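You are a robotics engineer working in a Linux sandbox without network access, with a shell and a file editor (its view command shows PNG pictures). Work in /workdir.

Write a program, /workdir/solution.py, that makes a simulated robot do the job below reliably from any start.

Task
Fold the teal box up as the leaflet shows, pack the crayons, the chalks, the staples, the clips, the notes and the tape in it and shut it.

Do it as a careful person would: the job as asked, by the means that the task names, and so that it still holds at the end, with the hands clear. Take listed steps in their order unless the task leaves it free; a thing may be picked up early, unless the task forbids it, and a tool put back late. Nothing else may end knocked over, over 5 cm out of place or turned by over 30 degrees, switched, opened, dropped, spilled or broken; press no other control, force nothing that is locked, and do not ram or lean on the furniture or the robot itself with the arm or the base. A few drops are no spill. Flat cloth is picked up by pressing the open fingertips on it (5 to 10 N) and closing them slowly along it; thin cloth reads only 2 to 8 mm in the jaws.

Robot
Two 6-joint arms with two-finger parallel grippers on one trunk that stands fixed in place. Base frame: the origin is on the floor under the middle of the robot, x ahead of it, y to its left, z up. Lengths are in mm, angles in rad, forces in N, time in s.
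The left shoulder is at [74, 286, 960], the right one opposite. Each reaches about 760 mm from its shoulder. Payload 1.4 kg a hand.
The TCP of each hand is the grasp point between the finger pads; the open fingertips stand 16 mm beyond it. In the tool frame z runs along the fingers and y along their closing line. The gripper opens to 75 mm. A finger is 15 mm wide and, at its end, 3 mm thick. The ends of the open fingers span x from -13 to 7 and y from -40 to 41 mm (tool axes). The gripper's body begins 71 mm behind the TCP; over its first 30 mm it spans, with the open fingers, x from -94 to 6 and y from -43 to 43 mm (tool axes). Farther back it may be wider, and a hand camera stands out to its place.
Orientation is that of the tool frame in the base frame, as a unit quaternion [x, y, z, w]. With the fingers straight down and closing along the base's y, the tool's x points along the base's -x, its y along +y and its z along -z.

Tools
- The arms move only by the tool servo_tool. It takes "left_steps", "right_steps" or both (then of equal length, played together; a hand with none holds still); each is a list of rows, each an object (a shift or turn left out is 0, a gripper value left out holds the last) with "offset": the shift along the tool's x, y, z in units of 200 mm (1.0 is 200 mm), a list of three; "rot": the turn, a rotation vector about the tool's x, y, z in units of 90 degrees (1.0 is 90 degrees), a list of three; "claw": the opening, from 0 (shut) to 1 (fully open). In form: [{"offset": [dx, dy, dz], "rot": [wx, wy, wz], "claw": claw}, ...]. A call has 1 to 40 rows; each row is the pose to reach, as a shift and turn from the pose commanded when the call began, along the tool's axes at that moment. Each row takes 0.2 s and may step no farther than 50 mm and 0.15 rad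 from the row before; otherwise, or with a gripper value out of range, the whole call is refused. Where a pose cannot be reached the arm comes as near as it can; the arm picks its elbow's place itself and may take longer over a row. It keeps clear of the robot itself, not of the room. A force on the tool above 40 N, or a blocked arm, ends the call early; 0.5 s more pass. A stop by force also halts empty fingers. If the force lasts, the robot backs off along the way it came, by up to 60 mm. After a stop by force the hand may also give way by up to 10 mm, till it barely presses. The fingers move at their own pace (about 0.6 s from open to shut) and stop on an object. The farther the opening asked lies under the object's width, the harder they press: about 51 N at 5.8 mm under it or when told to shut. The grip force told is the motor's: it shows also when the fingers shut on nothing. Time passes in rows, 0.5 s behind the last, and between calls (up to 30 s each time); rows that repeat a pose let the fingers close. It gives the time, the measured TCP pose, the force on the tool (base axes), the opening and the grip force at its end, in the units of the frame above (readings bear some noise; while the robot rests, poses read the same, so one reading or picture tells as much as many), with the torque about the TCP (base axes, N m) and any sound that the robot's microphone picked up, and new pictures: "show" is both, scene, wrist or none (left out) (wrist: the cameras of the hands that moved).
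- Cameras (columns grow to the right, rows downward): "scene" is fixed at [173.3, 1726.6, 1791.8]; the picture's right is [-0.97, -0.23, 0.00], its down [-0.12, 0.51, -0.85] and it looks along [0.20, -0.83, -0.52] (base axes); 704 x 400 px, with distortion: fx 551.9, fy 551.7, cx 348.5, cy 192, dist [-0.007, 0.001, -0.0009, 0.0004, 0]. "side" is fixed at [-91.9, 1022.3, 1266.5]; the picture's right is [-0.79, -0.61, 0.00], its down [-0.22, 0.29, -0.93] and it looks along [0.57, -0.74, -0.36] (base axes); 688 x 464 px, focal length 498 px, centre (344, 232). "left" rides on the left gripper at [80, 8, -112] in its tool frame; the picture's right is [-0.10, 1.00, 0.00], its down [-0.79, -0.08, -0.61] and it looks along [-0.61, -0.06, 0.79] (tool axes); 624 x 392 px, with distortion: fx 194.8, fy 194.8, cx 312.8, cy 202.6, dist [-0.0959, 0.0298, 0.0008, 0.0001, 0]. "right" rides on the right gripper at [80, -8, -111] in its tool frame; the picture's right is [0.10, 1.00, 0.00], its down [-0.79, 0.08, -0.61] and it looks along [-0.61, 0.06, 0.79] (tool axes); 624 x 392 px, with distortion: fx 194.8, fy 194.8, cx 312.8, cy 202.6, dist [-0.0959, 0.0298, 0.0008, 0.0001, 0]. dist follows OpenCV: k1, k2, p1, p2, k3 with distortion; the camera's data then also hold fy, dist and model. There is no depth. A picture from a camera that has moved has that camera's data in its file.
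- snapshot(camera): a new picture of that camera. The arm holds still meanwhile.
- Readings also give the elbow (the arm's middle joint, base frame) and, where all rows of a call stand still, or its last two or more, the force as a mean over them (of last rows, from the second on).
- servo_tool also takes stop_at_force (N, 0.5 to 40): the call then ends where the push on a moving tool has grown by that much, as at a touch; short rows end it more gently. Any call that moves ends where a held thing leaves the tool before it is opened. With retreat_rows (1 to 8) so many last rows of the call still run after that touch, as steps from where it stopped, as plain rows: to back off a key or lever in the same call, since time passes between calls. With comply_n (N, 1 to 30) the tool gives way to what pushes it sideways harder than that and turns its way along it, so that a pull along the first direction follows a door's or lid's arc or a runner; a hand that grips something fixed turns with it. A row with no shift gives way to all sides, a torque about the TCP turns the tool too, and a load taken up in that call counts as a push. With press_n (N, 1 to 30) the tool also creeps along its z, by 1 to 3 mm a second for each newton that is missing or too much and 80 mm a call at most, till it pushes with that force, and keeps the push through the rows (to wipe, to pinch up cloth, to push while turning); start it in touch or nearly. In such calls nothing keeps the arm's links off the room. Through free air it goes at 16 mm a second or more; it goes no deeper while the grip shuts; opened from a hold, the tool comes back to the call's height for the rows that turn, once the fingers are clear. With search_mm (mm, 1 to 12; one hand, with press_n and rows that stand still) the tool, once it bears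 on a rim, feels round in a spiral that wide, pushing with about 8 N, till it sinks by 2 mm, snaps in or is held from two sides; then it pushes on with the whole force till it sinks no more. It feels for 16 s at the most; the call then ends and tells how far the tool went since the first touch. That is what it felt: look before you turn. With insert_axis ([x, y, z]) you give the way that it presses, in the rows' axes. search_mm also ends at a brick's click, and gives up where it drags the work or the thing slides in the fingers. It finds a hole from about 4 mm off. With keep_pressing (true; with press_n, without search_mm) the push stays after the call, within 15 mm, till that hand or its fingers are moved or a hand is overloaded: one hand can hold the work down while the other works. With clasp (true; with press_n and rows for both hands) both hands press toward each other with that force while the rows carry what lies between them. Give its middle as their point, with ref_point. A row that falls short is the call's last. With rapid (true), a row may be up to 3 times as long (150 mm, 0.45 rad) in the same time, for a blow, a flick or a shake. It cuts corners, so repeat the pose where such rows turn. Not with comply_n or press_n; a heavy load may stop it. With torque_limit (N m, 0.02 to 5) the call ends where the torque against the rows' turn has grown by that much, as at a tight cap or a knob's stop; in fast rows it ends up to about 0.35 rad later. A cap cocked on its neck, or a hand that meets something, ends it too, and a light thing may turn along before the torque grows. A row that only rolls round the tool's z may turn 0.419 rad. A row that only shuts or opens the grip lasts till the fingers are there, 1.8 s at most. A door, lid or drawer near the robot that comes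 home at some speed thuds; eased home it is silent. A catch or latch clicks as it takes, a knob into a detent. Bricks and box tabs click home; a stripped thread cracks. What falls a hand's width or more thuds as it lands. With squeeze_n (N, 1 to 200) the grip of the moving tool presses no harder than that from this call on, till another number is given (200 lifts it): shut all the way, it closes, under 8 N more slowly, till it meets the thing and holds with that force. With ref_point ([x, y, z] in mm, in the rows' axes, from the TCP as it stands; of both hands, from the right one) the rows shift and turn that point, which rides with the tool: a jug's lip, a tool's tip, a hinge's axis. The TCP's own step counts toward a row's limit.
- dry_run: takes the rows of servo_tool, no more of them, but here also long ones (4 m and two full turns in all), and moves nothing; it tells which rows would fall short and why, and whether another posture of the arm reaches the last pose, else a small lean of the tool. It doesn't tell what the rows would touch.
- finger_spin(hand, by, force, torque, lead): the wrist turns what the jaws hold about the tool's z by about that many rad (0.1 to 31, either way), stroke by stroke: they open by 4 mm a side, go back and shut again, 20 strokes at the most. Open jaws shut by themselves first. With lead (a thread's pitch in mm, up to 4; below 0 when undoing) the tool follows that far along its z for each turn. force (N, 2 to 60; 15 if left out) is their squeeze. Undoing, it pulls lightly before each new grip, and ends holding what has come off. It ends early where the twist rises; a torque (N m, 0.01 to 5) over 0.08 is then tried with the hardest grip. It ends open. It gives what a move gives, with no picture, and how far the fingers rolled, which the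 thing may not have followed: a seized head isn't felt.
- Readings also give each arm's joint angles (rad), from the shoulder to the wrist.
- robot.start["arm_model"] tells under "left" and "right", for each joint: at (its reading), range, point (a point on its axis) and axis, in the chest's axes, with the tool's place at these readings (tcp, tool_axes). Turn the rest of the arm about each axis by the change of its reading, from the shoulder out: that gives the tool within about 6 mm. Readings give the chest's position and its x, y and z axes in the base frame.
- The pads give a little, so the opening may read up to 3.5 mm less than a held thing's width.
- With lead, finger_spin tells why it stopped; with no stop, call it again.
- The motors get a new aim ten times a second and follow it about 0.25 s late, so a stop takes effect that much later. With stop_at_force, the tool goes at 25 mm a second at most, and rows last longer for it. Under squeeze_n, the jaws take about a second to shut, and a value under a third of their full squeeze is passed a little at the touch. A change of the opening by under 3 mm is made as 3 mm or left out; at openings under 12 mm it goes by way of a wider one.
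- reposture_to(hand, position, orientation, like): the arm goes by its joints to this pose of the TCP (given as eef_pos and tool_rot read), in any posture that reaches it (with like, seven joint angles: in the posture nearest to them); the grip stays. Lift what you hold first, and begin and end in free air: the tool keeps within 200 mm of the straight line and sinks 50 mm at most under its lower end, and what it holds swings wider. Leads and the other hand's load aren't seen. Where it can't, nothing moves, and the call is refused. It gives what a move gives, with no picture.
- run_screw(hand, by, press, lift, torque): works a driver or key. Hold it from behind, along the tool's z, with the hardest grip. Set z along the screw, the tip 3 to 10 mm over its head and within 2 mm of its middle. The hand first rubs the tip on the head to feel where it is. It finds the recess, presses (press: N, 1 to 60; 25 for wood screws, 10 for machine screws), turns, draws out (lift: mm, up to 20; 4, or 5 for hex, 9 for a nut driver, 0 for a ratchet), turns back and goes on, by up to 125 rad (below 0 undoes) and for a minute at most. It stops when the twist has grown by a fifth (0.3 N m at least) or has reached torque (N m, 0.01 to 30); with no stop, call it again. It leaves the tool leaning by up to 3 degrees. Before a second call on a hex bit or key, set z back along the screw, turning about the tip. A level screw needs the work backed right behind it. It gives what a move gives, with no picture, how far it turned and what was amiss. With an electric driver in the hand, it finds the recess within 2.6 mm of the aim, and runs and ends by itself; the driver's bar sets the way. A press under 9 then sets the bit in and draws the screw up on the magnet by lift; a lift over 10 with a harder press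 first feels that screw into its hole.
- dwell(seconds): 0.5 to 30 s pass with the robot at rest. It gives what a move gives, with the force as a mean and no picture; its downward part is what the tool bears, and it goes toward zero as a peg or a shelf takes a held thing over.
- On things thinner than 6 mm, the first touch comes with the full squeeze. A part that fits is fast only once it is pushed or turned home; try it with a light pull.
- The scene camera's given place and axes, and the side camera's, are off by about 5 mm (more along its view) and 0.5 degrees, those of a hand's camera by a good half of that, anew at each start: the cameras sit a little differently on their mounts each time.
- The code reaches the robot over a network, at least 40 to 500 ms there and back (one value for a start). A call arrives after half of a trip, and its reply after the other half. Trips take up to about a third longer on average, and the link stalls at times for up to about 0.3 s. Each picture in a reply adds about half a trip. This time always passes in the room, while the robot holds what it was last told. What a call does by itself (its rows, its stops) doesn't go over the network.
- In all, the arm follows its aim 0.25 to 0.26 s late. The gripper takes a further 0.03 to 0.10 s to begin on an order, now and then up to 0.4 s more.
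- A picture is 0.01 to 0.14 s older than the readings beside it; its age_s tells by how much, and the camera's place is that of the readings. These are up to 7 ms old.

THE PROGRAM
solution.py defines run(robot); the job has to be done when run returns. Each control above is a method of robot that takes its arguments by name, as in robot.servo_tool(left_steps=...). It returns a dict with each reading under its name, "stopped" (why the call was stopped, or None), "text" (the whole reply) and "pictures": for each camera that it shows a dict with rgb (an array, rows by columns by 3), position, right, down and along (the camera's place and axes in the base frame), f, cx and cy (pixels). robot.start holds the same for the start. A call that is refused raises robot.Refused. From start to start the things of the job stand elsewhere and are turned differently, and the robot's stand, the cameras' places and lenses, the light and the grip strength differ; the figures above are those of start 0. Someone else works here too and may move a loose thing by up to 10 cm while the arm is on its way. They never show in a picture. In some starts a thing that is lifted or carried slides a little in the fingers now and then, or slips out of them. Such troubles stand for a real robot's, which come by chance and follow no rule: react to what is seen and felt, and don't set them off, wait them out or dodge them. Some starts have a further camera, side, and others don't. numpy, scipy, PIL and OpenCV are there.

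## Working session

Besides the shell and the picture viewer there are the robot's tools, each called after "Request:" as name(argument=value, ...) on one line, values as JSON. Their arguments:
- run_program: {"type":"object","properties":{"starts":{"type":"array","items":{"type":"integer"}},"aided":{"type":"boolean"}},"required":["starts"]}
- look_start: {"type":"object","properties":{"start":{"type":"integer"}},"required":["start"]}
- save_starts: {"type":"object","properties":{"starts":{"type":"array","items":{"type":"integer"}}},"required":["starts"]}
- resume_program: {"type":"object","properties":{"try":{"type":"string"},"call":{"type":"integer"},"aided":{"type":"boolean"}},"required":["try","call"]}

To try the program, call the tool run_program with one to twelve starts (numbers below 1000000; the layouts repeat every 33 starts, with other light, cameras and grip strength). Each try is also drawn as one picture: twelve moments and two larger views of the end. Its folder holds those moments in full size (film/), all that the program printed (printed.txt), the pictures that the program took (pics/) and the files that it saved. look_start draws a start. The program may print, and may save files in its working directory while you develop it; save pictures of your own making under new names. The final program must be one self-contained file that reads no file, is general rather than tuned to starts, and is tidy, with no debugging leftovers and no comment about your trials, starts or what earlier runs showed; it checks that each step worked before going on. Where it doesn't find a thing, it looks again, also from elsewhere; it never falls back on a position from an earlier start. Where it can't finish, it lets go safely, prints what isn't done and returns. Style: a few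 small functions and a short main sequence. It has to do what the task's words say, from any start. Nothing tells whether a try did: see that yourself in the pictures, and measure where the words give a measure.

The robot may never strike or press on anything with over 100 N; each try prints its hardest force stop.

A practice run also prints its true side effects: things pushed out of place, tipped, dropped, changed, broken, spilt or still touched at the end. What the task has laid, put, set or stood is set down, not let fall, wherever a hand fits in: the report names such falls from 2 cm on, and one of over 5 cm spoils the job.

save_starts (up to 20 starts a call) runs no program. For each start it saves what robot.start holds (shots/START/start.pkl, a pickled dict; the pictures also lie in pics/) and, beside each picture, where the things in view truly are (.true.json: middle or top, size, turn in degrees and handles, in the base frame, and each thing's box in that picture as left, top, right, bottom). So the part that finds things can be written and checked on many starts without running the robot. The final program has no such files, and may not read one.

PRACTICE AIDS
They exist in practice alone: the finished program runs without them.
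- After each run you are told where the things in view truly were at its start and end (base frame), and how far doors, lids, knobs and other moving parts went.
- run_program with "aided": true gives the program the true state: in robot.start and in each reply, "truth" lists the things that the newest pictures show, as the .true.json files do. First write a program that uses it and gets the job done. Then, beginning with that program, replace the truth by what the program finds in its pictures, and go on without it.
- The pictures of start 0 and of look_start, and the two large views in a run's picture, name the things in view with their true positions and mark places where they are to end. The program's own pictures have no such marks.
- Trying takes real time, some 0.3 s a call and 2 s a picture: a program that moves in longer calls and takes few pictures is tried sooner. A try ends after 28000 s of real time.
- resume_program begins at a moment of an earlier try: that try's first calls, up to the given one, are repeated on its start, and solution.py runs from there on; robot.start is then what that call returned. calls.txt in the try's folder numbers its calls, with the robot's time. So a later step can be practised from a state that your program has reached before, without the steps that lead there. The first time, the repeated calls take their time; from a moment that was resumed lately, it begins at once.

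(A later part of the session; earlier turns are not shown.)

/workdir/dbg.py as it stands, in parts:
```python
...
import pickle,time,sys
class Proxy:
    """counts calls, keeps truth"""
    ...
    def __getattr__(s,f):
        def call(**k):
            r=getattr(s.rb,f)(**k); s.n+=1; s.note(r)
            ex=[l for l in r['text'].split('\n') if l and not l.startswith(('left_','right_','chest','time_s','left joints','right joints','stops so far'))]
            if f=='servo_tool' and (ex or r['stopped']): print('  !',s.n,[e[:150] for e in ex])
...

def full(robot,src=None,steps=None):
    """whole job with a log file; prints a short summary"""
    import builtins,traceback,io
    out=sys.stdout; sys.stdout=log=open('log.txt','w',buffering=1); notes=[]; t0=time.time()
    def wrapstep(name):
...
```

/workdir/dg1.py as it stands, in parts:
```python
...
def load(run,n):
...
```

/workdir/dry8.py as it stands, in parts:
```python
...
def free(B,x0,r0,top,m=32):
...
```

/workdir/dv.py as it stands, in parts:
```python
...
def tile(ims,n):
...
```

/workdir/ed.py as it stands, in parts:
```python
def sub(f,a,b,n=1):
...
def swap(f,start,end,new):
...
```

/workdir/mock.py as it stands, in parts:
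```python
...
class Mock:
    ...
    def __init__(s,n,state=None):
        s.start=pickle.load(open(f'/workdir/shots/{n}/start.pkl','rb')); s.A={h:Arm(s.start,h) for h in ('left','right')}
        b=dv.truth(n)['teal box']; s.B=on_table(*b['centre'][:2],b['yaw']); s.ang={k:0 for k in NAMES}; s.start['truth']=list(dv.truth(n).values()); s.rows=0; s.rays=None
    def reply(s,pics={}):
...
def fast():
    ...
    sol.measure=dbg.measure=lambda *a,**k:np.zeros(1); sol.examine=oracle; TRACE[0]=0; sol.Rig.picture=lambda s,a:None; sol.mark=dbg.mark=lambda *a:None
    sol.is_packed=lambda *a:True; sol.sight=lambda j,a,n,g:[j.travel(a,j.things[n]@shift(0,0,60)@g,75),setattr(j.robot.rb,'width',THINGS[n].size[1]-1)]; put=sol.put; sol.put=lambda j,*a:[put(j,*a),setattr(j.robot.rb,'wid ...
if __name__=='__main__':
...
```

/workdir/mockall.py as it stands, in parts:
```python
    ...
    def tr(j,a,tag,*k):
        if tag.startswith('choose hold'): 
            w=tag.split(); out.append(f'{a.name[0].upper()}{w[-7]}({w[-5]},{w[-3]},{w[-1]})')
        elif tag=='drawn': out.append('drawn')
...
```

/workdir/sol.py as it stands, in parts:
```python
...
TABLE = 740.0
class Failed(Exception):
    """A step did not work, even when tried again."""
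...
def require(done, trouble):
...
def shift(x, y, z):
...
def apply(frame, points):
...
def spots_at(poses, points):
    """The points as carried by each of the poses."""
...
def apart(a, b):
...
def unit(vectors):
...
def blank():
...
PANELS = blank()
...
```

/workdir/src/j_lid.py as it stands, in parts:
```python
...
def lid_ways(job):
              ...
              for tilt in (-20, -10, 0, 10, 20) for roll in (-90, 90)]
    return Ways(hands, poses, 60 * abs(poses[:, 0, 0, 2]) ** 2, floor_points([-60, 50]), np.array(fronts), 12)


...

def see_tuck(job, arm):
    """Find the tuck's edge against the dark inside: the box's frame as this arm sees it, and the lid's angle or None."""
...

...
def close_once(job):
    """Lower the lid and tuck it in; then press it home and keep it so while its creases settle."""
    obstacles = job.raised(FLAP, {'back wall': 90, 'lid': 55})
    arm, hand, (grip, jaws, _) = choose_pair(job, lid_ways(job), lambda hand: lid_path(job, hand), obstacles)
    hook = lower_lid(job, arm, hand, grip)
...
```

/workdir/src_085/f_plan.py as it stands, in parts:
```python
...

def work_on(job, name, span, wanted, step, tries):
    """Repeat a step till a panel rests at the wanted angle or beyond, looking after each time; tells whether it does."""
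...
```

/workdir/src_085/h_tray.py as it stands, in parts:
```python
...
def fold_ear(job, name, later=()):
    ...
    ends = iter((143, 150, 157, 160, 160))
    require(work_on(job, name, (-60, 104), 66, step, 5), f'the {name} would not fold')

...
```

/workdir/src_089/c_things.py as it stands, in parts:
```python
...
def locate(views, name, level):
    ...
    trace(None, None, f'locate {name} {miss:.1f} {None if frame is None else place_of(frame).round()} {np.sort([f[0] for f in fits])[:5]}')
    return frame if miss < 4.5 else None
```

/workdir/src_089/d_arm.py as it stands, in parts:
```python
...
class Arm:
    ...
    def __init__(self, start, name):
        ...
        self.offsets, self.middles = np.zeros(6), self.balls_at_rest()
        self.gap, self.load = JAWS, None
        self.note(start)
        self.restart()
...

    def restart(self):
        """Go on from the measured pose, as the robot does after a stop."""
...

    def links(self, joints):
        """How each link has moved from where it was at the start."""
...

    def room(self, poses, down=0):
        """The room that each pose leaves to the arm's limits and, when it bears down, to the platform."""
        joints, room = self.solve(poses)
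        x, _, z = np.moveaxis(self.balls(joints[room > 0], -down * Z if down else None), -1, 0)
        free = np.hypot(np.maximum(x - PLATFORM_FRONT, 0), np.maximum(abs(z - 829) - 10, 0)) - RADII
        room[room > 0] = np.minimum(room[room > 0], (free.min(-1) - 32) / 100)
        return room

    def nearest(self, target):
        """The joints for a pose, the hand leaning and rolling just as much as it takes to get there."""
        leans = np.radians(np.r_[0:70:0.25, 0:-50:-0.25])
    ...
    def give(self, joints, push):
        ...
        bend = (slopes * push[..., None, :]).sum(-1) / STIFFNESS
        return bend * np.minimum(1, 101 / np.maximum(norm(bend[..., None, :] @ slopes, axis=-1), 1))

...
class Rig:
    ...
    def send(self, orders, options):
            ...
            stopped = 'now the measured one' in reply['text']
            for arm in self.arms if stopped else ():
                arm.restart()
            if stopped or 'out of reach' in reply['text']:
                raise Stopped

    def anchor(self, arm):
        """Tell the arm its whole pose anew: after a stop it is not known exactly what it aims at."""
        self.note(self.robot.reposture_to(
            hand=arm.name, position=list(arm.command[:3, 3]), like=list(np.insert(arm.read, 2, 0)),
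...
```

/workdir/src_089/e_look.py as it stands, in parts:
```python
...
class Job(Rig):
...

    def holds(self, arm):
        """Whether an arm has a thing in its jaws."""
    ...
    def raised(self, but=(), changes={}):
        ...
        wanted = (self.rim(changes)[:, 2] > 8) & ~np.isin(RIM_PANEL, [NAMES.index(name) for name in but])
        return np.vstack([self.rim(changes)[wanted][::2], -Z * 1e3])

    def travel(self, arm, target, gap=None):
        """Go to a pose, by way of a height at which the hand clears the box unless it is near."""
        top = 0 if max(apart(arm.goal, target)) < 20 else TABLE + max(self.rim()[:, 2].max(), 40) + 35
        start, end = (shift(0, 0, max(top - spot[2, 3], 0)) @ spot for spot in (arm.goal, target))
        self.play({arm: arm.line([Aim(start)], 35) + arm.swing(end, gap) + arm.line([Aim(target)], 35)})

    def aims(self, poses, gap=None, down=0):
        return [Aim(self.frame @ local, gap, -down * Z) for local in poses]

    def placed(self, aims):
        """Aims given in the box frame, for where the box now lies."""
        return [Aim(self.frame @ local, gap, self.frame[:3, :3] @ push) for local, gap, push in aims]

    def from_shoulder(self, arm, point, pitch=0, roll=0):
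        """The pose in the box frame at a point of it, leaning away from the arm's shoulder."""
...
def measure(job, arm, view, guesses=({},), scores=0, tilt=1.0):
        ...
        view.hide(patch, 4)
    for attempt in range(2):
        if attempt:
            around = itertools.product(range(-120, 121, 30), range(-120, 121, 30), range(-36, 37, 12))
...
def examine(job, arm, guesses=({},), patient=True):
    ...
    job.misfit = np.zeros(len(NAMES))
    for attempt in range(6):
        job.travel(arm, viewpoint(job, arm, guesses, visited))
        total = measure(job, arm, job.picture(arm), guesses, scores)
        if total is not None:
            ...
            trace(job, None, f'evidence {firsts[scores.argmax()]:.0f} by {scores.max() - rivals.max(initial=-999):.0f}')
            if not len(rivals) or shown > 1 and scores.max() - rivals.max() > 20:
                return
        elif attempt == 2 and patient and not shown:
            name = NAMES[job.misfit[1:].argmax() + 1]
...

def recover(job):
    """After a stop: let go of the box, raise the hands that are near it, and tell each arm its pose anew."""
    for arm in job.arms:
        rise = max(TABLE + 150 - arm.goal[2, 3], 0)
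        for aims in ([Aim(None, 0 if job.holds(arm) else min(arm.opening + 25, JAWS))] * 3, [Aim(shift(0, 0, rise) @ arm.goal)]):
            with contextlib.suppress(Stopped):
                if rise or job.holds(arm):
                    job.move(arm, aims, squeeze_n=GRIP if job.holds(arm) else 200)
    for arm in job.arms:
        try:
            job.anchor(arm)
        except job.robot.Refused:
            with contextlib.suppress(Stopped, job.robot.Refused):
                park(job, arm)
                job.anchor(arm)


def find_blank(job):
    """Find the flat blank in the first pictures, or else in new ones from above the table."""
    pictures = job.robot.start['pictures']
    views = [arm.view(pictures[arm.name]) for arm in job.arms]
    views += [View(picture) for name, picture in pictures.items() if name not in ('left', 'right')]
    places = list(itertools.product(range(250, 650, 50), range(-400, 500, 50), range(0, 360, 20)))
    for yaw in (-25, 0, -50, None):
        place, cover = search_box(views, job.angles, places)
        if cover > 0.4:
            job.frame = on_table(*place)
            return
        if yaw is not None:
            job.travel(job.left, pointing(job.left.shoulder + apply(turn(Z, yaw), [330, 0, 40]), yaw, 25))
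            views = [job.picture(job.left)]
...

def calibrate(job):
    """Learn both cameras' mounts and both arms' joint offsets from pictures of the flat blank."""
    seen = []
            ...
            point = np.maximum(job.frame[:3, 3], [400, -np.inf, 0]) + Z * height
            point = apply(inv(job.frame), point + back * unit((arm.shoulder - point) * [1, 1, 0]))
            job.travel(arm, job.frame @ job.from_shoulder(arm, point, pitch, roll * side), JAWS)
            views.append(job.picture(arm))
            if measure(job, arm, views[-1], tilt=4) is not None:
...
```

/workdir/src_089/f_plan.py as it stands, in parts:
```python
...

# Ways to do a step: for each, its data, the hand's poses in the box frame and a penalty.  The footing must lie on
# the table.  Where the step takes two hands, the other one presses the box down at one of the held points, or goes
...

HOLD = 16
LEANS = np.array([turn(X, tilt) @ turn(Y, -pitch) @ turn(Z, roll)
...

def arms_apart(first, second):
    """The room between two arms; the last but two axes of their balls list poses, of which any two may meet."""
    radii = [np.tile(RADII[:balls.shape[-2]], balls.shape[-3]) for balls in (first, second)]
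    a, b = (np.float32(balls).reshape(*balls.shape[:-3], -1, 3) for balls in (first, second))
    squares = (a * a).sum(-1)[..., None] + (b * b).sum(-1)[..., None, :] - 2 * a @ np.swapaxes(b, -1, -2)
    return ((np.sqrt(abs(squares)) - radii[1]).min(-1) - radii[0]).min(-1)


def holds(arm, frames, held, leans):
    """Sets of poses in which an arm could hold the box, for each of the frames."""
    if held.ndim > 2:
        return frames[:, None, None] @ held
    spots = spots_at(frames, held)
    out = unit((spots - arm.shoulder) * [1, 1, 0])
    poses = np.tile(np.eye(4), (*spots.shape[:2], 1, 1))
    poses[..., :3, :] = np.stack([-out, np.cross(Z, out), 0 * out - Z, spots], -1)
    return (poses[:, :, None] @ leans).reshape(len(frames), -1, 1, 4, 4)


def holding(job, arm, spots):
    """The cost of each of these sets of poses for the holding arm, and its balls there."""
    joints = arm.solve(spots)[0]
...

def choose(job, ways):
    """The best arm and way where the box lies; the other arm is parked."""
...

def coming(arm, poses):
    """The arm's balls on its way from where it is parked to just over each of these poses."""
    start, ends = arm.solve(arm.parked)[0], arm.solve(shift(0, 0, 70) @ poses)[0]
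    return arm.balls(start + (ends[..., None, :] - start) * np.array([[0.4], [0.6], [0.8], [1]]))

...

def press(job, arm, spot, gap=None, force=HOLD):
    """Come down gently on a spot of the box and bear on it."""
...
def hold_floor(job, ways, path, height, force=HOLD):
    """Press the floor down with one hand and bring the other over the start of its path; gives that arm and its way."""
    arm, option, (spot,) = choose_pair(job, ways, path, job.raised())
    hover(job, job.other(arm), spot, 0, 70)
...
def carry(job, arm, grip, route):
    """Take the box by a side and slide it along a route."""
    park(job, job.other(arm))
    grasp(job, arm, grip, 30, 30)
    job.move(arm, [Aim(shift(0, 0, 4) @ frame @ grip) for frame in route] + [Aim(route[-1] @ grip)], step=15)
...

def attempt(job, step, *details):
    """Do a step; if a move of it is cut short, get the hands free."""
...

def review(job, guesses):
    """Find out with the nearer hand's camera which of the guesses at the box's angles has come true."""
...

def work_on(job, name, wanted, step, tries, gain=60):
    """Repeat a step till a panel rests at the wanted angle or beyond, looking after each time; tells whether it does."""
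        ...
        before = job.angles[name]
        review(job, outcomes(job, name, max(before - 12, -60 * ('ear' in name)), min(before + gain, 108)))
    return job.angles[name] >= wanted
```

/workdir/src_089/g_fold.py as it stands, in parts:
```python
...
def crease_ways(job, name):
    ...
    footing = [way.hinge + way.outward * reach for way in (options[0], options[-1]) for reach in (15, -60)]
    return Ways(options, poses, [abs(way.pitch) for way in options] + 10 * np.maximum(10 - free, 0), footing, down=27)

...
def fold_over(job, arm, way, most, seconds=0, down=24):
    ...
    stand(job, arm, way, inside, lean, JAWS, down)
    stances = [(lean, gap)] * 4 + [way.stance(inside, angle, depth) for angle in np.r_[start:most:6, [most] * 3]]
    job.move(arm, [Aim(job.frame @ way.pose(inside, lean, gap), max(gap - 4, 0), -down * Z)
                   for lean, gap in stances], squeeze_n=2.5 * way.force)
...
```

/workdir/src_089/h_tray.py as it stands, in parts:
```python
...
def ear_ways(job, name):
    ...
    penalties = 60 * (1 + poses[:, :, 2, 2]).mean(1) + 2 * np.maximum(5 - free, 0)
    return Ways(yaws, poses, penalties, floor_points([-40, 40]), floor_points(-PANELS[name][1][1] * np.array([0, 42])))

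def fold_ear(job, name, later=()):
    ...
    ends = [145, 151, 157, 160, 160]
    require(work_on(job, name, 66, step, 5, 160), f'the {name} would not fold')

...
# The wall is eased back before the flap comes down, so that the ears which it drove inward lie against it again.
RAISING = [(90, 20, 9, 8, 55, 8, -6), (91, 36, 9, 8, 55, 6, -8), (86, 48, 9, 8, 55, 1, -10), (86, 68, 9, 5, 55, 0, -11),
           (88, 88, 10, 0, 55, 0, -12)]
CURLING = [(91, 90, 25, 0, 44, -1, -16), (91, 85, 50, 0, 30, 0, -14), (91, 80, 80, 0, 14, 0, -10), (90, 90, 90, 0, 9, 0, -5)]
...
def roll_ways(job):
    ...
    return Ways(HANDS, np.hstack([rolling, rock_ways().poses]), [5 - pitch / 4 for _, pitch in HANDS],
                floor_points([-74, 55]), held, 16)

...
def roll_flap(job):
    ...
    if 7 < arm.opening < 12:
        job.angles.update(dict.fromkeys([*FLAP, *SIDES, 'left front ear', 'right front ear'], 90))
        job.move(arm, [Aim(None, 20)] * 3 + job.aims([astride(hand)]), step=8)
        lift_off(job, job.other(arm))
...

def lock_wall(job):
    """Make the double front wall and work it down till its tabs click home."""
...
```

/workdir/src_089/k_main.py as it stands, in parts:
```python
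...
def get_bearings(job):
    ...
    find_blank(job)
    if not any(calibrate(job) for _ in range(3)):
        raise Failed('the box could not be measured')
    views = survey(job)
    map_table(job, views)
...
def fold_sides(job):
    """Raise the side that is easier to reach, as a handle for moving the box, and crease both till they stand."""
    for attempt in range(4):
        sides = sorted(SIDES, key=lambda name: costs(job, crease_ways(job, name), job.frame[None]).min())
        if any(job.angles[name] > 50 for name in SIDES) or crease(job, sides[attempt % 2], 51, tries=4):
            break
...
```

```bash
cd /workdir && export OMP_NUM_THREADS=1 OPENBLAS_NUM_THREADS=1 && cat > /tmp/e1.py <<'E'
import sys; sys.path.insert(0,'/workdir')
from ed import *
# ---- arms
sub('d_arm.py',"        self.gap, self.load = JAWS, None\n","        self.gap, self.load, self.most_give = JAWS, None, 92\n")
sub('d_arm.py',"np.minimum(1, 101 / np.maximum","np.minimum(1, self.most_give / np.maximum")
swap('d_arm.py',"    def restart(self):","    def links(",'''    def restart(self, stopped=True):
        """Go on from where the arm has got to.  After a stop the robot too takes that for the commanded pose."""
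        self.command, self.goal = self.measured if stopped else self.command, self.tip()
        self.joints, self.lead, self.push = self.read, np.zeros(6), np.zeros(3)

''')
swap('d_arm.py',"    def room(self","    def nearest(",'''    def room(self, poses, down=0):
        """The room that each pose leaves to the arm's limits, to its own foot and, as it bears down, to the platform."""
        joints, room = self.solve(poses)
        balls = self.balls(joints[room > 0], -down * Z if down else None)
        slab = np.hypot(np.maximum(balls[..., 0] - PLATFORM_FRONT, 0), np.maximum(abs(balls[..., 2] - 829) - 10, 0)) - RADII
        foot = norm(np.maximum(balls - self.shoulder - 40 * Z, [-np.inf, -np.inf, 0]), axis=-1) - RADII
        room[room > 0] = np.minimum(room[room > 0], np.minimum(slab.min(-1) - 32, foot[:, 3:].min(-1) - 78) / 100)
        return room

''')
sub('d_arm.py','''            for arm in self.arms if stopped else ():
                arm.restart()
            if stopped or 'out of reach' in reply['text']:
                raise Stopped
''','''            if stopped or 'out of reach' in reply['text']:
                for arm in self.arms if stopped else last:
                    arm.most_give = max(arm.most_give - 7 * (arm in last and 'blocked' in reply['text']), 70)
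                    arm.restart(stopped)
                raise Stopped
''')
# ---- looking
swap('e_look.py',"    def travel(self","    def aims(",'''    def travel(self, arm, target, gap=None):
        """Go to a pose, by way of a height at which the hand clears the box unless it is near.  A load is kept low."""
        def ends(height):
            return [shift(0, 0, max(TABLE + height - spot[2, 3], 0)) @ spot for spot in (arm.goal, target)]

        def is_clear(height):
            route = arm.tip(np.linspace(*map(arm.nearest, ends(height)), 16))
            return clearance(inv(self.frame) @ route, JAWS, self.rim()[::2]).min() > 25

        top = 0 if max(apart(arm.goal, target)) < 20 else int(max(self.rim()[:, 2].max(), 40)) + 35
        start, end = ends(next(filter(is_clear, range(85, top, 15) if arm.load else ()), top))
        self.play({arm: arm.line([Aim(start)], 35) + arm.swing(end, gap) + arm.line([Aim(target)], 35)})

''')
sub('e_look.py',"        job.travel(arm, viewpoint(job, arm, guesses, visited))\n","        attempt(job, job.travel, arm, viewpoint(job, arm, guesses, visited))\n")
sub('e_look.py',"    for attempt in range(6):\n","    for index in range(6):\n")
sub('e_look.py',"        elif attempt == 2 and","        elif index == 2 and")
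sub('e_look.py',"    for attempt in range(2):\n        if attempt:","    for widely in (False, True):\n        if widely:")
sub('e_look.py',"scores.max() - rivals.max() > 20:","scores.max() - rivals.max() > 44 - 12 * shown:")
swap('e_look.py',"def recover(job):","def find_blank(",'''def recover(job):
    """After a stop: let go, raise the hands that are near the box, apart if need be, and tell each arm its pose anew."""
    def move(arm, *aims):
        with contextlib.suppress(Stopped):
            job.move(arm, aims, squeeze_n=GRIP if job.holds(arm) else 200)

    for arm in job.arms:
        move(arm, *[Aim(None, 0 if job.holds(arm) else min(arm.opening + 25, JAWS))] * 3)
    for aside, arm in itertools.product((0, 0.4, 1), job.arms):
        rise, away = TABLE + 150 - arm.goal[2, 3], unit((arm.goal - job.other(arm).goal)[:3, 3] * [1, 1, 0])
        if rise > 10:
            move(arm, Aim(shift(*rise * (Z + aside * away)) @ arm.goal))
    for arm in job.arms:
        try:
            job.anchor(arm)
        except job.robot.Refused:
            with contextlib.suppress(Stopped, job.robot.Refused):
                park(job, arm)
                job.anchor(arm)


def attempt(job, step, *details):
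    """Do a step; if a move of it is cut short, get the hands free."""
    try:
        step(*details)
    except Stopped:
        recover(job)


''')
swap('f_plan.py',"def attempt(job","def review(","")
sub('e_look.py','''def calibrate(job):
    """Learn both cameras' mounts and both arms' joint offsets from pictures of the flat blank."""''','''def calibrate(job, reach):
    """Learn both cameras' mounts and both arms' joint offsets from pictures of the flat blank, taken within a reach."""''')
sub('e_look.py','''            point = apply(inv(job.frame), point + back * unit((arm.shoulder - point) * [1, 1, 0]))
            job.travel(arm, job.frame @ job.from_shoulder(arm, point, pitch, roll * side), JAWS)
''','''            inward = (arm.shoulder - point) * [1, 1, 0]
            short = max(norm(inward) - reach, 0)
            point = apply(inv(job.frame), point + (back + short) * unit(inward))
            job.travel(arm, job.frame @ job.from_shoulder(arm, point, pitch, roll * side / (1 + short / 250)), JAWS)
''')
sub('k_main.py',"    if not any(calibrate(job) for _ in range(3)):\n        raise Failed('the box could not be measured')\n","    require(any(calibrate(job, reach) for reach in (620, 560, 500)), 'the box could not be measured')\n")
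sub('k_main.py',"    for attempt in range(4):\n        sides","    for index in range(4):\n        sides")
sub('k_main.py',"sides[attempt % 2]","sides[index % 2]")
# ---- planning
swap('f_plan.py',"# Ways to do a step","HOLD = 16",'''# Ways to do a step: for each, its data, the hand's poses in the box frame and a penalty.  The footing must lie on the
# table.  The hand bears down with the given force; that shifts it along its reach, so it should work across that.
# Where the step takes two hands, the other one presses the box down at one of the held points, or goes through one
# of the held sets of poses, clear of the walls.
Ways = collections.namedtuple('Ways', 'options poses penalties footing down across held walls', defaults=(0, 0 * X, None, None))

''')
swap('f_plan.py',"def arms_apart(","def holds(",'''def arms_apart(first, second):
    """The room between two arms; the last but two axes of their balls list poses, of which any two may meet."""
    radii = [np.tile(RADII, balls.shape[-3]) for balls in (first, second)]
    a, b = (np.float32(balls).reshape(*balls.shape[:-3], -1, 3) for balls in (first, second))
    squares = (a * a).sum(-1)[..., None] + (b * b).sum(-1)[..., None, :] - 2 * a @ np.swapaxes(b, -1, -2)
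    return ((np.sqrt(abs(squares)) - radii[1]).min(-1) - radii[0]).min(-1)


def bearing(arm, poses, down):
    """The arm's balls in these poses, and where it is told to go so as to bear down in them."""
    joints = arm.solve(poses)[0]
    return np.concatenate([arm.balls(joints, push) for push in ([None, -down * Z] if down else [None])], -3)


def coming(arm, poses):
    """The arm's balls on its way from where it is parked to just over each of these poses."""
    start, ends = arm.solve(arm.parked)[0], arm.solve(shift(0, 0, 70) @ poses)[0]
    return arm.balls(start + (ends[..., None, :] - start) * np.array([[0.5], [0.75], [1]]))


''')
swap('f_plan.py',"def holding(","def choose(job",'''def holding(job, worker, ways, frames, places, poses):
    """The other hand's holds in each frame, and what each costs while the worker goes through its poses in these places."""
    arm = job.other(worker)
    spots = holds(arm, frames, ways.held, LEANS if len(frames) == 1 else LEANS[:3])
    walls = clearance(inv(frames)[:, None] @ spots[:, :, 0], 0, ways.walls)
    own = (strain(arm.room(spots, HOLD).min(-1)) + 25 * (1 + spots[..., -1, 2, 2]) + 3 * intrusion(job, spots).max(-1)
           + 4 * np.maximum(12 - walls, 0))
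    balls, theirs = bearing(arm, spots, HOLD), np.hstack([coming(worker, poses[:, 0]), bearing(worker, poses, ways.down)])
    between = np.array([arms_apart(balls[place], other) for place, other in zip(places, theirs)])
    return spots, own[places] + 0.5 * np.maximum(45 - between, 0) + 2 * np.maximum(18 - between, 0)


def costs(job, ways, frames):
    """The cost of each way for each arm, with the box in each of these frames."""
    poses, across = frames[:, None, None] @ ways.poses, frames[:, None, :3, :3] @ ways.across
    overhang = np.maximum(job.edge - spots_at(frames, ways.footing)[..., 0].min(1), 0)
    table = np.zeros((len(frames), 2, 1)) + ways.penalties + (5 * overhang[:, None] + 3 * intrusion(job, poses).max(2))[:, None]
    for own, arm in zip(np.swapaxes(table, 0, 1), job.arms):
        reach = (poses[..., :3, 3] - arm.shoulder) * [1, 1, 0]
        own += strain(arm.room(poses, ways.down).min(2)) + np.maximum(norm(reach, axis=-1).max(2) - 450, 0) / 6
        own += 100 * np.maximum(abs((unit(reach[:, :, 0]) * across).sum(-1) + 0.1) - 0.5, 0)
        if ways.held is not None:
            hopeful = own <= np.minimum(own.min(1, keepdims=True) + 15, max(own.min() + 15, 45))
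            places, index = np.unique(np.nonzero(hopeful)[0], return_inverse=True)
            own[hopeful] += holding(job, arm, ways, frames[places], index, poses[hopeful])[1].min(1)
            own[~hopeful] += 300
    return table


''')
swap('f_plan.py',"def coming(arm, poses):\n    \"\"\"The arm's balls on its way from where it is parked to just over each of these poses.\"\"\"\n    start, ends = arm.solve(arm.parked)[0], arm.solve(shift(0, 0, 70) @ poses)[0]\n    return arm.balls(start + (ends[..., None, :] - start) * np.array([[0.4]","def press(",'''def choose_pair(job, ways):
    """The best working arm and way for two hands, and the other hand's poses in the box frame; the worker is parked."""
    frames, places = job.frame[None], [0] * len(ways.poses)
    spots, extras = zip(*(holding(job, arm, ways, frames, places, job.frame @ ways.poses) for arm in job.arms))
    table = costs(job, ways._replace(held=None), frames)[0, ..., None] + extras
    arm, way, hold = np.unravel_index(table.argmin(), table.shape)
    park(job, job.arms[arm])
    trace(job, job.arms[arm], f'choose hold {(inv(job.frame) @ spots[arm][0, hold])[0, :3, 3].round()} cost {table.min():.0f} {extras[arm][way, hold]:.0f}')
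    return job.arms[arm], ways.options[way], inv(job.frame) @ spots[arm][0, hold]


''')
sub('f_plan.py',"choose_pair(job, ways, path, job.raised())","choose_pair(job, ways)")
sub('f_plan.py',"    park(job, job.other(arm))\n    examine(job, arm, guesses)","    attempt(job, park, job, job.other(arm))\n    examine(job, arm, guesses)")
sub('f_plan.py',"max(before - 12, -60 * ('ear' in name)), min(before + gain, 108)))","*((-60, 108) if 'ear' in name else (max(before - 12, 0), min(before + 60, 108)))))")
sub('f_plan.py',"step, tries, gain=60):","step, tries):")
sub('h_tray.py',"step, 5, 160)","step, 5)")
sub('g_fold.py',"footing, down=27)","footing, 27, PANELS[name][1])")
sub('g_fold.py',"    stances = [(lean, gap)] * 4 + [way.stance(inside, angle, depth) for angle in np.r_[start:most:6, [most] * 3]]\n","    stances = [(lean, opening) for opening in np.linspace(JAWS, gap, 5)]\n    stances += [way.stance(inside, angle, depth) for angle in np.r_[start:most:6, [most] * 3]]\n")
sub('h_tray.py',"    return Ways(yaws, poses, penalties, floor_points([-40, 40]), floor_points(-PANELS[name][1][1] * np.array([0, 42])))","    held = floor_points(-PANELS[name][1][1] * np.array([0, 42]))\n    return Ways(yaws, poses, penalties, floor_points([-40, 40]), held=held, walls=job.raised()[::2])")
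sub('h_tray.py',"floor_points([-74, 55]), held, 16)","floor_points([-74, 55]), 16, -0.9 * Y, held, job.raised()[::2])")
sub('e_look.py',"np.vstack([self.rim(changes)[wanted][::2], -Z * 1e3])","np.vstack([-Z * 1e3, self.rim(changes)[wanted][::2]])")
sub('j_lid.py',"floor_points([-60, 50]), np.array(fronts), 12)","floor_points([-60, 50]), 12, held=np.array(fronts),\n                walls=job.raised(FLAP, {'back wall': 90, 'lid': 55})[::2])")
sub('j_lid.py',"    obstacles = job.raised(FLAP, {'back wall': 90, 'lid': 55})\n","")
sub('j_lid.py',"choose_pair(job, lid_ways(job), lambda hand: lid_path(job, hand), obstacles)","choose_pair(job, lid_ways(job))")
# ---- front wall
sub('h_tray.py',"(86, 48, 9, 8, 55, 1, -10), (86, 68, 9, 5, 55, 0, -11),\n           (88, 88, 10, 0, 55, 0, -12)]","(84, 48, 9, 8, 55, -3, -9), (85, 68, 9, 5, 55, -3, -10),\n           (88, 88, 10, 0, 55, -1, -12)]")
sub('h_tray.py',"        job.angles.update(dict.fromkeys([*FLAP, *SIDES, 'left front ear', 'right front ear'], 90))\n","        job.angles.update(dict.fromkeys(FLAP, 90))\n")
swap('h_tray.py',"def lock_wall(job):",None,'''def rock_again(job):
    arrange(job, [rock_ways(), top_ways()])
    arm, hand = choose(job, rock_ways())
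    hover(job, arm, astride(hand), 40)
    job.move(arm, job.aims([astride(hand)]), step=8)
    rock_in(job, arm, hand)


def lock_wall(job):
    """Make the double front wall and work it down till its tabs click home."""
    def is_double():
        return job.clicks or sum(map(job.angles.get, FLAP)) > 240

    sprung = itertools.product(range(12, 69, 8), range(0, 61, 10), (0, 25, 45, 65))
    guesses = [dict(zip(FLAP, angles)) for angles in (*sprung, (90, 90, 90))]
    for _ in range(8):
        attempt(job, rock_again if is_double() else roll_flap, job)
        if not job.clicks:
            review(job, guesses)
        if is_double():
            job.angles.update(dict.fromkeys([*FLAP, *SIDES, 'left front ear', 'right front ear'], 90))
            attempt(job, seat_wall, job)
        if job.clicks:
            return
    raise Failed('the front wall would not lock')
''')
sub('c_things.py',"miss < 4.5","miss < 7")
# ---- harness
s=open('/workdir/mock.py').read()
if 'see_tuck' not in s: open('/workdir/mock.py','w').write(s.replace("    sol.is_packed=","    sol.see_tuck=lambda j,a:(j.frame,66); sol.is_packed="))
s=open('/workdir/mockall.py').read()
open('/workdir/mockall.py','w').write(s.replace("f'{a.name[0].upper()}{w[-7]}({w[-5]},{w[-3]},{w[-1]})'","f'{a.name[0].upper()}{w[-2]}({w[-1]})'"))
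s=open('/workdir/dbg.py').read()
if 'LIMIT' not in s: open('/workdir/dbg.py','w').write(s.replace("        def call(**k):\n","        def call(**k):\n            if time.time()>LIMIT[0]: raise TimeoutError\n").replace("class Proxy:","LIMIT=[1e18]\nclass Proxy:").replace("def full(robot,src=None,steps=None):","def full(robot,src=None,steps=None,minutes=999):").replace("    out=sys.stdout; sys","    LIMIT[0]=time.time()+60*minutes; out=sys.stdout; sys"))
E
python3 /tmp/e1.py && python3 mk.py && python3 -m pyflakes sol.py 2>/dev/null; grep -n "def coming" sol.py; (timeout 560 python3 mockall.py 0 4 > /tmp/ma1.txt 2>&1 &  timeout 560 python3 mockall.py 1 9 > /tmp/ma2.txt 2>&1; wait); cat /tmp/ma1.txt /tmp/ma2.txt
```

```text
1082:def coming(arm, poses):
0 e232 [463. 122. -69.] | l26 l26 >438,152,-99=0x@7 l0 l5 l5 l5 | L11(6) R23(2) l13 | >413,242,-174=15,0x@28 L9(6) l0 | >363,152,-99=12x@47 L12(7) >413,122,51=11xxx@60 L11(8) >538,32,66=0,0,26x@73 l0 l0 l0 l0 l0 l0 >463,122,21=0x@88 l0 l0 >388,302,-9=5x@108 l5 | >338,32,-9=16,0,0,5,0,0,5x@124 r0 r0 r5 r0 r0 r5 | L16(16) rows 3813
4 e188 [342. 160.  15.] | l18 l18 l18 >442,190,75=0x@7 l0 l0 l0 | >417,250,75=95x@15 L28(16) >417,220,120=9x@24 L7(4) >367,340,-165=0,17xxx@36 l0 | L13(7) l0 | >317,190,-90=11x@51 L11(6) >417,220,60=13xxx@60 L13(10) >517,190,75=0,0,48x@69 l0 l0 l0 l0 l0 l0 >467,160,30=0x@84 l0 l0 >392,340,-0=5x@99 l5 | >342,70,15=18,1,4,0,1,4,1x@112 r1 r4 l0 r0 r4 l1 | L18(16) rows 4255
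1 e250 [431. 255. -61.] | l5 l5 l5 >356,285,-106=0x@15 l0 l0 l0 | >331,345,164=14x@24 L11(8) >431,285,119=11x@30 L10(7) >406,405,-166=0,941x@40 l0 | >331,345,164=51,0x@47 L51(14) l0 | >331,255,-91=12x@58 L12(7) >406,225,59=11xxx@68 L11(9) >506,285,89=0,0,202x@77 l0 l0 l0 l0 l0 l0 >481,255,29=0x@93 l0 l0 >406,345,-1=5x@106 l5 | >331,135,14=18,2,1,25,0,4,2x@117 l2 l1 l0 l4 l2 r23 | L18(16) rows 4101
9 e340 [516. 316.  43.] | l34 l34 >491,256,73=0x@6 l0 l4 l4 l4 | >391,196,-92=14xxx@19 L14(10) >441,166,133=10x@24 L9(4) >441,106,148=1,22x@33 l1 | L15(10) l0 | >416,196,-77=15x@43 L14(11) >441,76,43=17xxx@50 L17(9) >616,226,88=0,0,302x@56 l0 l0 l0 l0 l0 l0 >516,196,13=0x@71 l0 l0 >441,226,-17=5x@84 l5 | >416,106,13=16,18,11,4x@96 r18 r11 l4 drawn r12 drawn r18 drawn >416,76,163=10,20x@110 r10 | R20(16) rows 4543
```

```bash
cd /workdir && export OMP_NUM_THREADS=1 OPENBLAS_NUM_THREADS=1 && cat > /tmp/d1.py <<'E'
import sys; sys.path.insert(0,'/workdir')
from mock import *
for n,st,f in ((1,'lock_wall',lambda j:roll_ways(j)),(4,'fold_front',lambda j:ear_ways(j,'left front ear'))):
    job=pickle.load(open(f'/tmp/m/job_{n}_{st}.pkl','rb')); ways=f(job); print(n,place_of(job.frame),job.edge)
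    cells,frames=free_places(job); (grips, penalties) = side_grips(job, (-25, 25), range(-30, 31, 15), 28)
    pairs = cKDTree(cells, boxsize=CELLS).query_pairs(1.5, output_type='ndarray')
    efforts, before = slides(job, frames, pairs, grips, penalties + 15 * (1 + grips[:, 2, 2]))
    c=np.concatenate([costs(job,ways,b).min((1,2)) for b in np.array_split(frames,len(frames)//200+1)])
    c1=np.concatenate([costs(job,ways._replace(held=None),b).min((1,2)) for b in np.array_split(frames,len(frames)//200+1)])
    print(len(frames),np.isfinite(efforts[:len(frames)]).sum(),crowding(job,job.frame))
    for i in np.argsort(c)[:8]: print(place_of(frames[i]),c[i].round(),c1[i].round(),efforts[i].round(),crowding(job,frames[i]))
E
python3 /tmp/d1.py
```

```text
1 [ 406.  405. -166.] 250
501 499 0.0
[331. 345. 164.] 51.0 37.0 9.0 0.0
[381. 285. 134.] 60.0 41.0 11.0 0.0
[356. 345. 149.] 60.0 39.0 10.0 0.0
[331. 375. 179.] 76.0 37.0 8.0 0.0
[381. 345. 149.] 127.0 38.0 9.0 0.0
[381. 255.  29.] 139.0 36.0 16.0 0.0
[ 356.  375. -166.] 143.0 16.0 8.0 0.0
[331. 225.  14.] 150.0 39.0 18.0 0.0
4 [442. 190.  75.] 188
596 277 0.0
[ 342.  280. -150.] 9.0 3.0 inf 0.0
[292. 310. 180.] 9.0 3.0 inf 0.0
[292. 340. 180.] 9.0 3.0 inf 0.0
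[ 317.  310. -165.] 11.0 3.0 inf 0.0
[317. 280. 165.] 11.0 3.0 inf 0.0
[ 342.  280. -135.] 11.0 3.0 inf 0.0
[ 367.  220. -120.] 11.0 3.0 inf 0.0
[ 367.  250. -120.] 11.0 3.0 inf 0.0
```

```bash
cd /workdir && export OMP_NUM_THREADS=1 OPENBLAS_NUM_THREADS=1 && cat > /tmp/d2.py <<'E'
import sys; sys.path.insert(0,'/workdir')
from mock import *
job=pickle.load(open(f'/tmp/m/job_1_lock_wall.pkl','rb')); arm=job.left
for place,obs in (((412,313,173),(25.5,-72,40.9)),((413,295,-175),(26.9,-74.2,50)),((428,312,170),(18.1,-73,39.4)),((376,299,174),(31.3,-61.4,38.2)),((435,252,150),(33,-63,45)),((420,254,-172),(24,-74.5,49.6)),((424,198,137),(37.7,-56.6,27))):
    job.frame=on_table(*place); t=costs(job,roll_ways(job)._replace(held=None,across=0*X),job.frame[None])[0,0]
    print(place,obs,t.round())
    for hand in HANDS[3:]:
        p=behind_flap(job,hand,88,88,10,0,55); j=arm.solve((job.frame@p)[None])[0][0]
        print('    ',hand,p[:3,3],(arm.tip(j+arm.give(j,-12*Z))-arm.tip(j))[:3,3]@job.frame[:3,:3],np.degrees(j).round())
E
python3 /tmp/d2.py; for s in 9 30 5; do grep -E "roll |rocked|top |choose hold|evidence" runs/089_start$s/log.txt | awk '/roll |rocked|top /' | cut -c1-150; echo; done
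```

```text
(412, 313, 173) (25.5, -72, 40.9) [876. 917. 959.   5.   2.   0.]
     (-1, 0) [ 20.   -67.21  45.18] [  5.41   4.97 -22.93] [-11.  36.  99.  45.  90. -18.]
     (-1, 10) [ 20.   -67.21  45.18] [ 20.76   8.43 -21.64] [-13.  28. 111.  31.  87. -20.]
     (-1, 20) [ 20.   -67.21  45.18] [ 35.73  12.56 -24.18] [-15.  21. 123.  17.  83. -21.]
(413, 295, -175) (26.9, -74.2, 50) [1149. 1154. 1160.    5.    2.    6.]
     (-1, 0) [ 20.   -67.21  45.18] [  5.22   1.23 -20.99] [-10.  34. 104.  43.  90.  -5.]
     (-1, 10) [ 20.   -67.21  45.18] [ 21.64   2.21 -19.73] [-10.  25. 116.  29.  89.  -5.]
     (-1, 20) [ 20.   -67.21  45.18] [ 38.09   3.41 -22.59] [-11.  18. 128.  14.  88.  -5.]
(428, 312, 170) (18.1, -73, 39.4) [839. 883. 930.   5.   2.   0.]
     (-1, 0) [ 20.   -67.21  45.18] [  5.93   5.78 -25.16] [-10.  40.  93.  47.  90. -20.]
     (-1, 10) [ 20.   -67.21  45.18] [ 21.03   9.55 -23.84] [-12.  31. 106.  33.  86. -22.]
     (-1, 20) [ 20.   -67.21  45.18] [ 35.7   14.01 -26.28] [-14.  25. 118.  19.  82. -23.]
(376, 299, 174) (31.3, -61.4, 38.2) [910. 950. 989.   5.   4. 151.]
     (-1, 0) [ 20.   -67.21  45.18] [  4.07   4.01 -18.69] [-10.  29. 111.  40.  90. -16.]
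     (-1, 10) [ 20.   -67.21  45.18] [ 19.66   7.18 -17.5 ] [-12.  21. 122.  27.  87. -18.]
     (-1, 20) [ 20.   -67.21  45.18] [ 34.86  11.06 -20.2 ] [-14.  14. 133.  14.  83. -19.]
(435, 252, 150) (33, -63, 45) [688. 807. 866. 104.   5.   3.]
     (-1, 0) [ 20.   -67.21  45.18] [  5.82   8.83 -27.99] [  0.  44.  86.  51.  90. -30.]
     (-1, 10) [ 20.   -67.21  45.18] [ 19.51  13.79 -26.65] [ -2.  36.  99.  37.  85. -32.]
     (-1, 20) [ 20.   -67.21  45.18] [ 32.42  19.37 -28.72] [ -5.  29. 110.  24.  79. -33.]
(420, 254, -172) (24, -74.5, 49.6) [1166. 1151. 1159.    5.    2.    4.]
     (-1, 0) [ 20.   -67.21  45.18] [  5.17  -1.14 -20.84] [ -4.  33. 104.  43.  90.   4.]
     (-1, 10) [ 20.   -67.21  45.18] [ 21.61  -2.02 -19.58] [ -3.  25. 117.  29.  91.   5.]
     (-1, 20) [ 20.   -67.21  45.18] [ 38.08  -3.12 -22.45] [ -3.  17. 129.  14.  92.   5.]
(424, 198, 137) (37.7, -56.6, 27) [596. 663. 774. 288.   9.   5.]
     (-1, 0) [ 20.   -67.21  45.18] [  5.5   10.12 -28.68] [  9.  44.  85.  51.  90. -34.]
     (-1, 10) [ 20.   -67.21  45.18] [ 18.47  15.44 -27.35] [  7.  37.  97.  38.  84. -36.]
     (-1, 20) [ 20.   -67.21  45.18] [ 30.51  21.27 -29.24] [  4.  30. 108.  26.  78. -38.]
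408 roll l [ 33.9 -63.4  59.3] F [-0.7 -6.2  4.4] o 54.7 wt:48 iw:12 fw:92 rfe:111 lbe:-31 ls:82 lfe:99 box 435,252,741 150 t0
410 roll l [ 33.1 -63.1  45.8] F [-2.  -1.5  5.2] o 55.0 wt:81 iw:11 fw:91 rfe:96 lbe:-31 ls:88 lfe:98 box 435,252,741 150 t0
412 roll l [ 34.  -58.5  35.7] F [-0.7 -1.1  8.3] o 55.0 wt:98 fw:91 iw:15 rfe:94 lbe:-31 ls:91 lfe:93 box 435,252,741 150 t0
414 roll l [ 44.1 -48.2   3.5] F [-0.2 -1.5  5.4] o 30.2 iw:55 fw:88 rfe:90 wt:97 lbe:-31 ls:91 rs:91 box 435,252,741 150 t0
416 roll l [ 40.5 -61.8   5.2] F [3.2 2.6 2.7] o 8.8 fw:90 iw:109 rfe:90 wt:71 lbe:-31 ls:91 rs:91 box 437,253,741 149 t0
423 rocked l [ 25.  -62.4   2.6] F [-4.5 -2.2 14.7] o 9.0 fw:90 iw:101 wt:80 rfe:90 lfe:90 rs:91 ls:91 box 428,258,741 146 t0
434 top l [  2.9 -68.4  46.7] F [-0.6 -0.5 18.4] o 0.0 wt:86 iw:93 fw:89 rfe:90 lfe:90 rs:91 ls:91 box 432,257,742 145 t0

288 roll l [ 31.6 -58.5  58.3] F [-1.6 -5.4  3.7] o 54.7 wt:59 iw:12 fw:91 rfe:110 rs:87 lfe:100 ls:83 box 424,198,741 137 t0
290 roll l [ 32.1 -58.9  39.4] F [-2.8 -1.4  1.6] o 55.2 wt:89 iw:12 fw:91 rfe:94 rs:89 lfe:95 ls:89 box 424,198,741 137 t0
292 roll l [ 37.7 -56.6  27.1] F [-1.7 -1.7  1.2] o 55.2 wt:47 fw:76 rfe:89 rs:90 lfe:89 ls:91 box 424,198,741 137 t0
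297 roll l [ 42.8 -74.6  12.2] F [ 1.2 -3.6  8.8] o 30.0 rfe:88 fw:66 wt:55 iw:3 rs:90 lfe:88 ls:91 box 422,196,741 137 t0
299 roll l [ 41.3 -74.9  21.8] F [ 4.1  1.8 14.4] o 6.9 rfe:89 wt:22 fw:80 iw:-2 rs:88 lfe:89 ls:91 box 422,196,741 137 t0
332 roll l [ 32.2 -36.4  56.5] F [ 1.6 -9.2 -0.7] o 72.7 iw:1 wt:41 fw:90 bw:2 rfe:90 lbe:-45 ls:90 rs:88 box 412,193,743 142 t1
334 roll l [ 38.1 -57.2  40.9] F [ 2.1 -3.4 10.4] o 49.3 iw:10 wt:76 fw:61 rfe:87 lbe:-45 ls:90 lfe:88 box 408,191,741 144 t0
336 roll l [ 39.5 -67.9  26.6] F [-0.6 -4.3  9.8] o 49.0 iw:15 wt:102 fw:46 rfe:90 lbe:-45 ls:91 lfe:90 box 408,191,741 144 t0
341 roll l [ 42.9 -75.5  11.4] F [-1.2 -6.1  8. ] o 30.5 fw:51 wt:55 iw:3 rfe:88 lbe:-45 ls:90 lfe:88 box 407,190,741 144 t0
343 roll l [ 38.8 -63.   22.6] F [ 3.5  2.1 14.7] o 2.7 wt:6 fw:87 iw:-2 rfe:89 lbe:-45 ls:90 lfe:89 box 407,190,741 144 t0
367 roll l [ 33.  -32.8  55.1] F [ 1.1 -9.3 -1.1] o 72.9 iw:2 wt:31 fw:90 rfe:90 lbe:-45 ls:90 rs:90 box 397,186,741 150 t0
372 roll l [ 41.1 -44.7  23.7] F [-0.7 -2.4 -0.5] o 45.4 fw:53 wt:26 rfe:87 ls:90 lbe:-45 lfe:88 box 388,173,741 151 t0
374 roll l [ 41.8 -51.9  15.9] F [-2.6 -2.5  1.3] o 45.4 fw:50 wt:40 iw:2 rfe:87 ls:90 lbe:-45 lfe:87 box 388,173,741 151 t0
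376 roll l [ 43.8 -64.3   9.3] F [ 2.5 -4.3  9. ] o 29.0 fw:47 wt:53 iw:4 rfe:87 ls:90 lbe:-45 lfe:87 box 388,173,741 151 t0
378 roll l [ 40.2 -53.6  20.6] F [ 4.   2.9 18.1] o 5.9 wt:15 fw:78 iw:-1 rfe:89 ls:90 lbe:-45 lfe:89 box 388,173,741 151 t0
399 roll l [ 33.4 -35.2  54.8] F [ 0.9 -8.7 -1.4] o 72.2 iw:3 wt:31 fw:90 rfe:90 lbe:-45 ls:90 rs:89 box 381,170,742 156 t0
404 roll l [ 40.4 -47.4  26.5] F [-2.8 -2.7  0.5] o 44.7 wt:26 fw:51 rfe:87 ls:90 lbe:-45 lfe:87 box 372,153,741 158 t0
406 roll l [ 50.6 -51.1  15.3] F [-0.5 -1.1  1.3] o 44.7 fw:49 rfe:86 wt:36 iw:2 ls:89 lbe:-45 rs:89 box 372,153,741 158 t0
408 roll l [ 54.3 -59.5  11.8] F [ 1.4 -2.4 11.3] o 30.7 fw:50 rfe:85 wt:43 iw:2 ls:89 lbe:-45 rs:87 box 372,153,741 158 t0
410 roll l [ 50.5 -52.9  20.4] F [ 7.3  3.7 21.4] o 6.9 wt:18 fw:76 rfe:87 iw:-2 ls:89 lbe:-45 rs:85 box 372,153,741 158 t0
434 roll l [ 32.8 -36.1  57.2] F [ 0.1 -6.1 -1.1] o 72.5 iw:3 wt:36 fw:90 rfe:92 lbe:-45 ls:88 rs:85 box 367,151,742 162 t0
439 roll l [ 36.8 -58.7  41.6] F [-2.1 -5.4  8.9] o 43.4 iw:10 wt:80 fw:44 rfe:83 ls:88 lbe:-45 lfe:85 box 360,134,741 164 t0
441 roll l [ 37.9 -65.8  26. ] F [-2.5 -3.9  5.3] o 43.0 iw:13 wt:107 fw:28 rfe:86 ls:89 lbe:-45 lfe:82 box 360,134,741 164 t0
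443 roll l [ 44.7 -64.2   7.8] F [-0.5 -2.6  6.2] o 30.2 fw:50 wt:58 rfe:85 iw:2 ls:89 lbe:-45 lfe:86 box 360,134,741 164 t0
445 roll l [ 43.6 -57.2  17.8] F [ 3.7  2.1 13.9] o 6.4 fw:77 wt:21 rfe:88 iw:-2 ls:89 lbe:-45 rs:87 box 361,135,741 164 t0

377 roll l [ 32.4 -67.7  64. ] F [-0.7 -6.   4. ] o 54.7 wt:41 iw:12 fw:91 rfe:108 lbe:-45 ls:83 lfe:99 box 376,299,741 174 t0
379 roll l [ 30.8 -64.7  49.9] F [-1.6 -1.8  5.4] o 55.2 wt:75 iw:11 fw:91 rfe:94 lbe:-45 ls:87 lfe:97 box 376,299,741 174 t0
381 roll l [ 31.3 -61.4  38.2] F [-1.5 -2.   6.7] o 55.0 wt:98 fw:91 iw:14 rfe:92 lbe:-45 ls:90 lfe:92 box 376,299,741 174 t0
383 roll l [ 36.4 -52.   12. ] F [-0.6 -1.   7.1] o 30.4 iw:53 fw:91 wt:98 rfe:91 lbe:-45 ls:90 lfe:91 box 376,299,741 174 t0
385 roll l [ 32.2 -65.3  11.5] F [4.2 3.  6.2] o 8.7 fw:90 iw:109 wt:71 rfe:90 lbe:-45 ls:90 lfe:90 box 377,301,741 172 t0
392 rocked l [ 22.6 -65.2   5.3] F [-3.5 -0.8 14.6] o 9.0 fw:90 iw:101 wt:80 rfe:90 lfe:90 rs:90 ls:91 box 364,301,741 168 t0
403 top l [  2.6 -67.9  50.2] F [-1.  -0.  19.4] o 0.0 wt:86 iw:93 fw:89 rfe:90 lfe:90 rs:90 ls:91 box 369,303,742 168 t0
```

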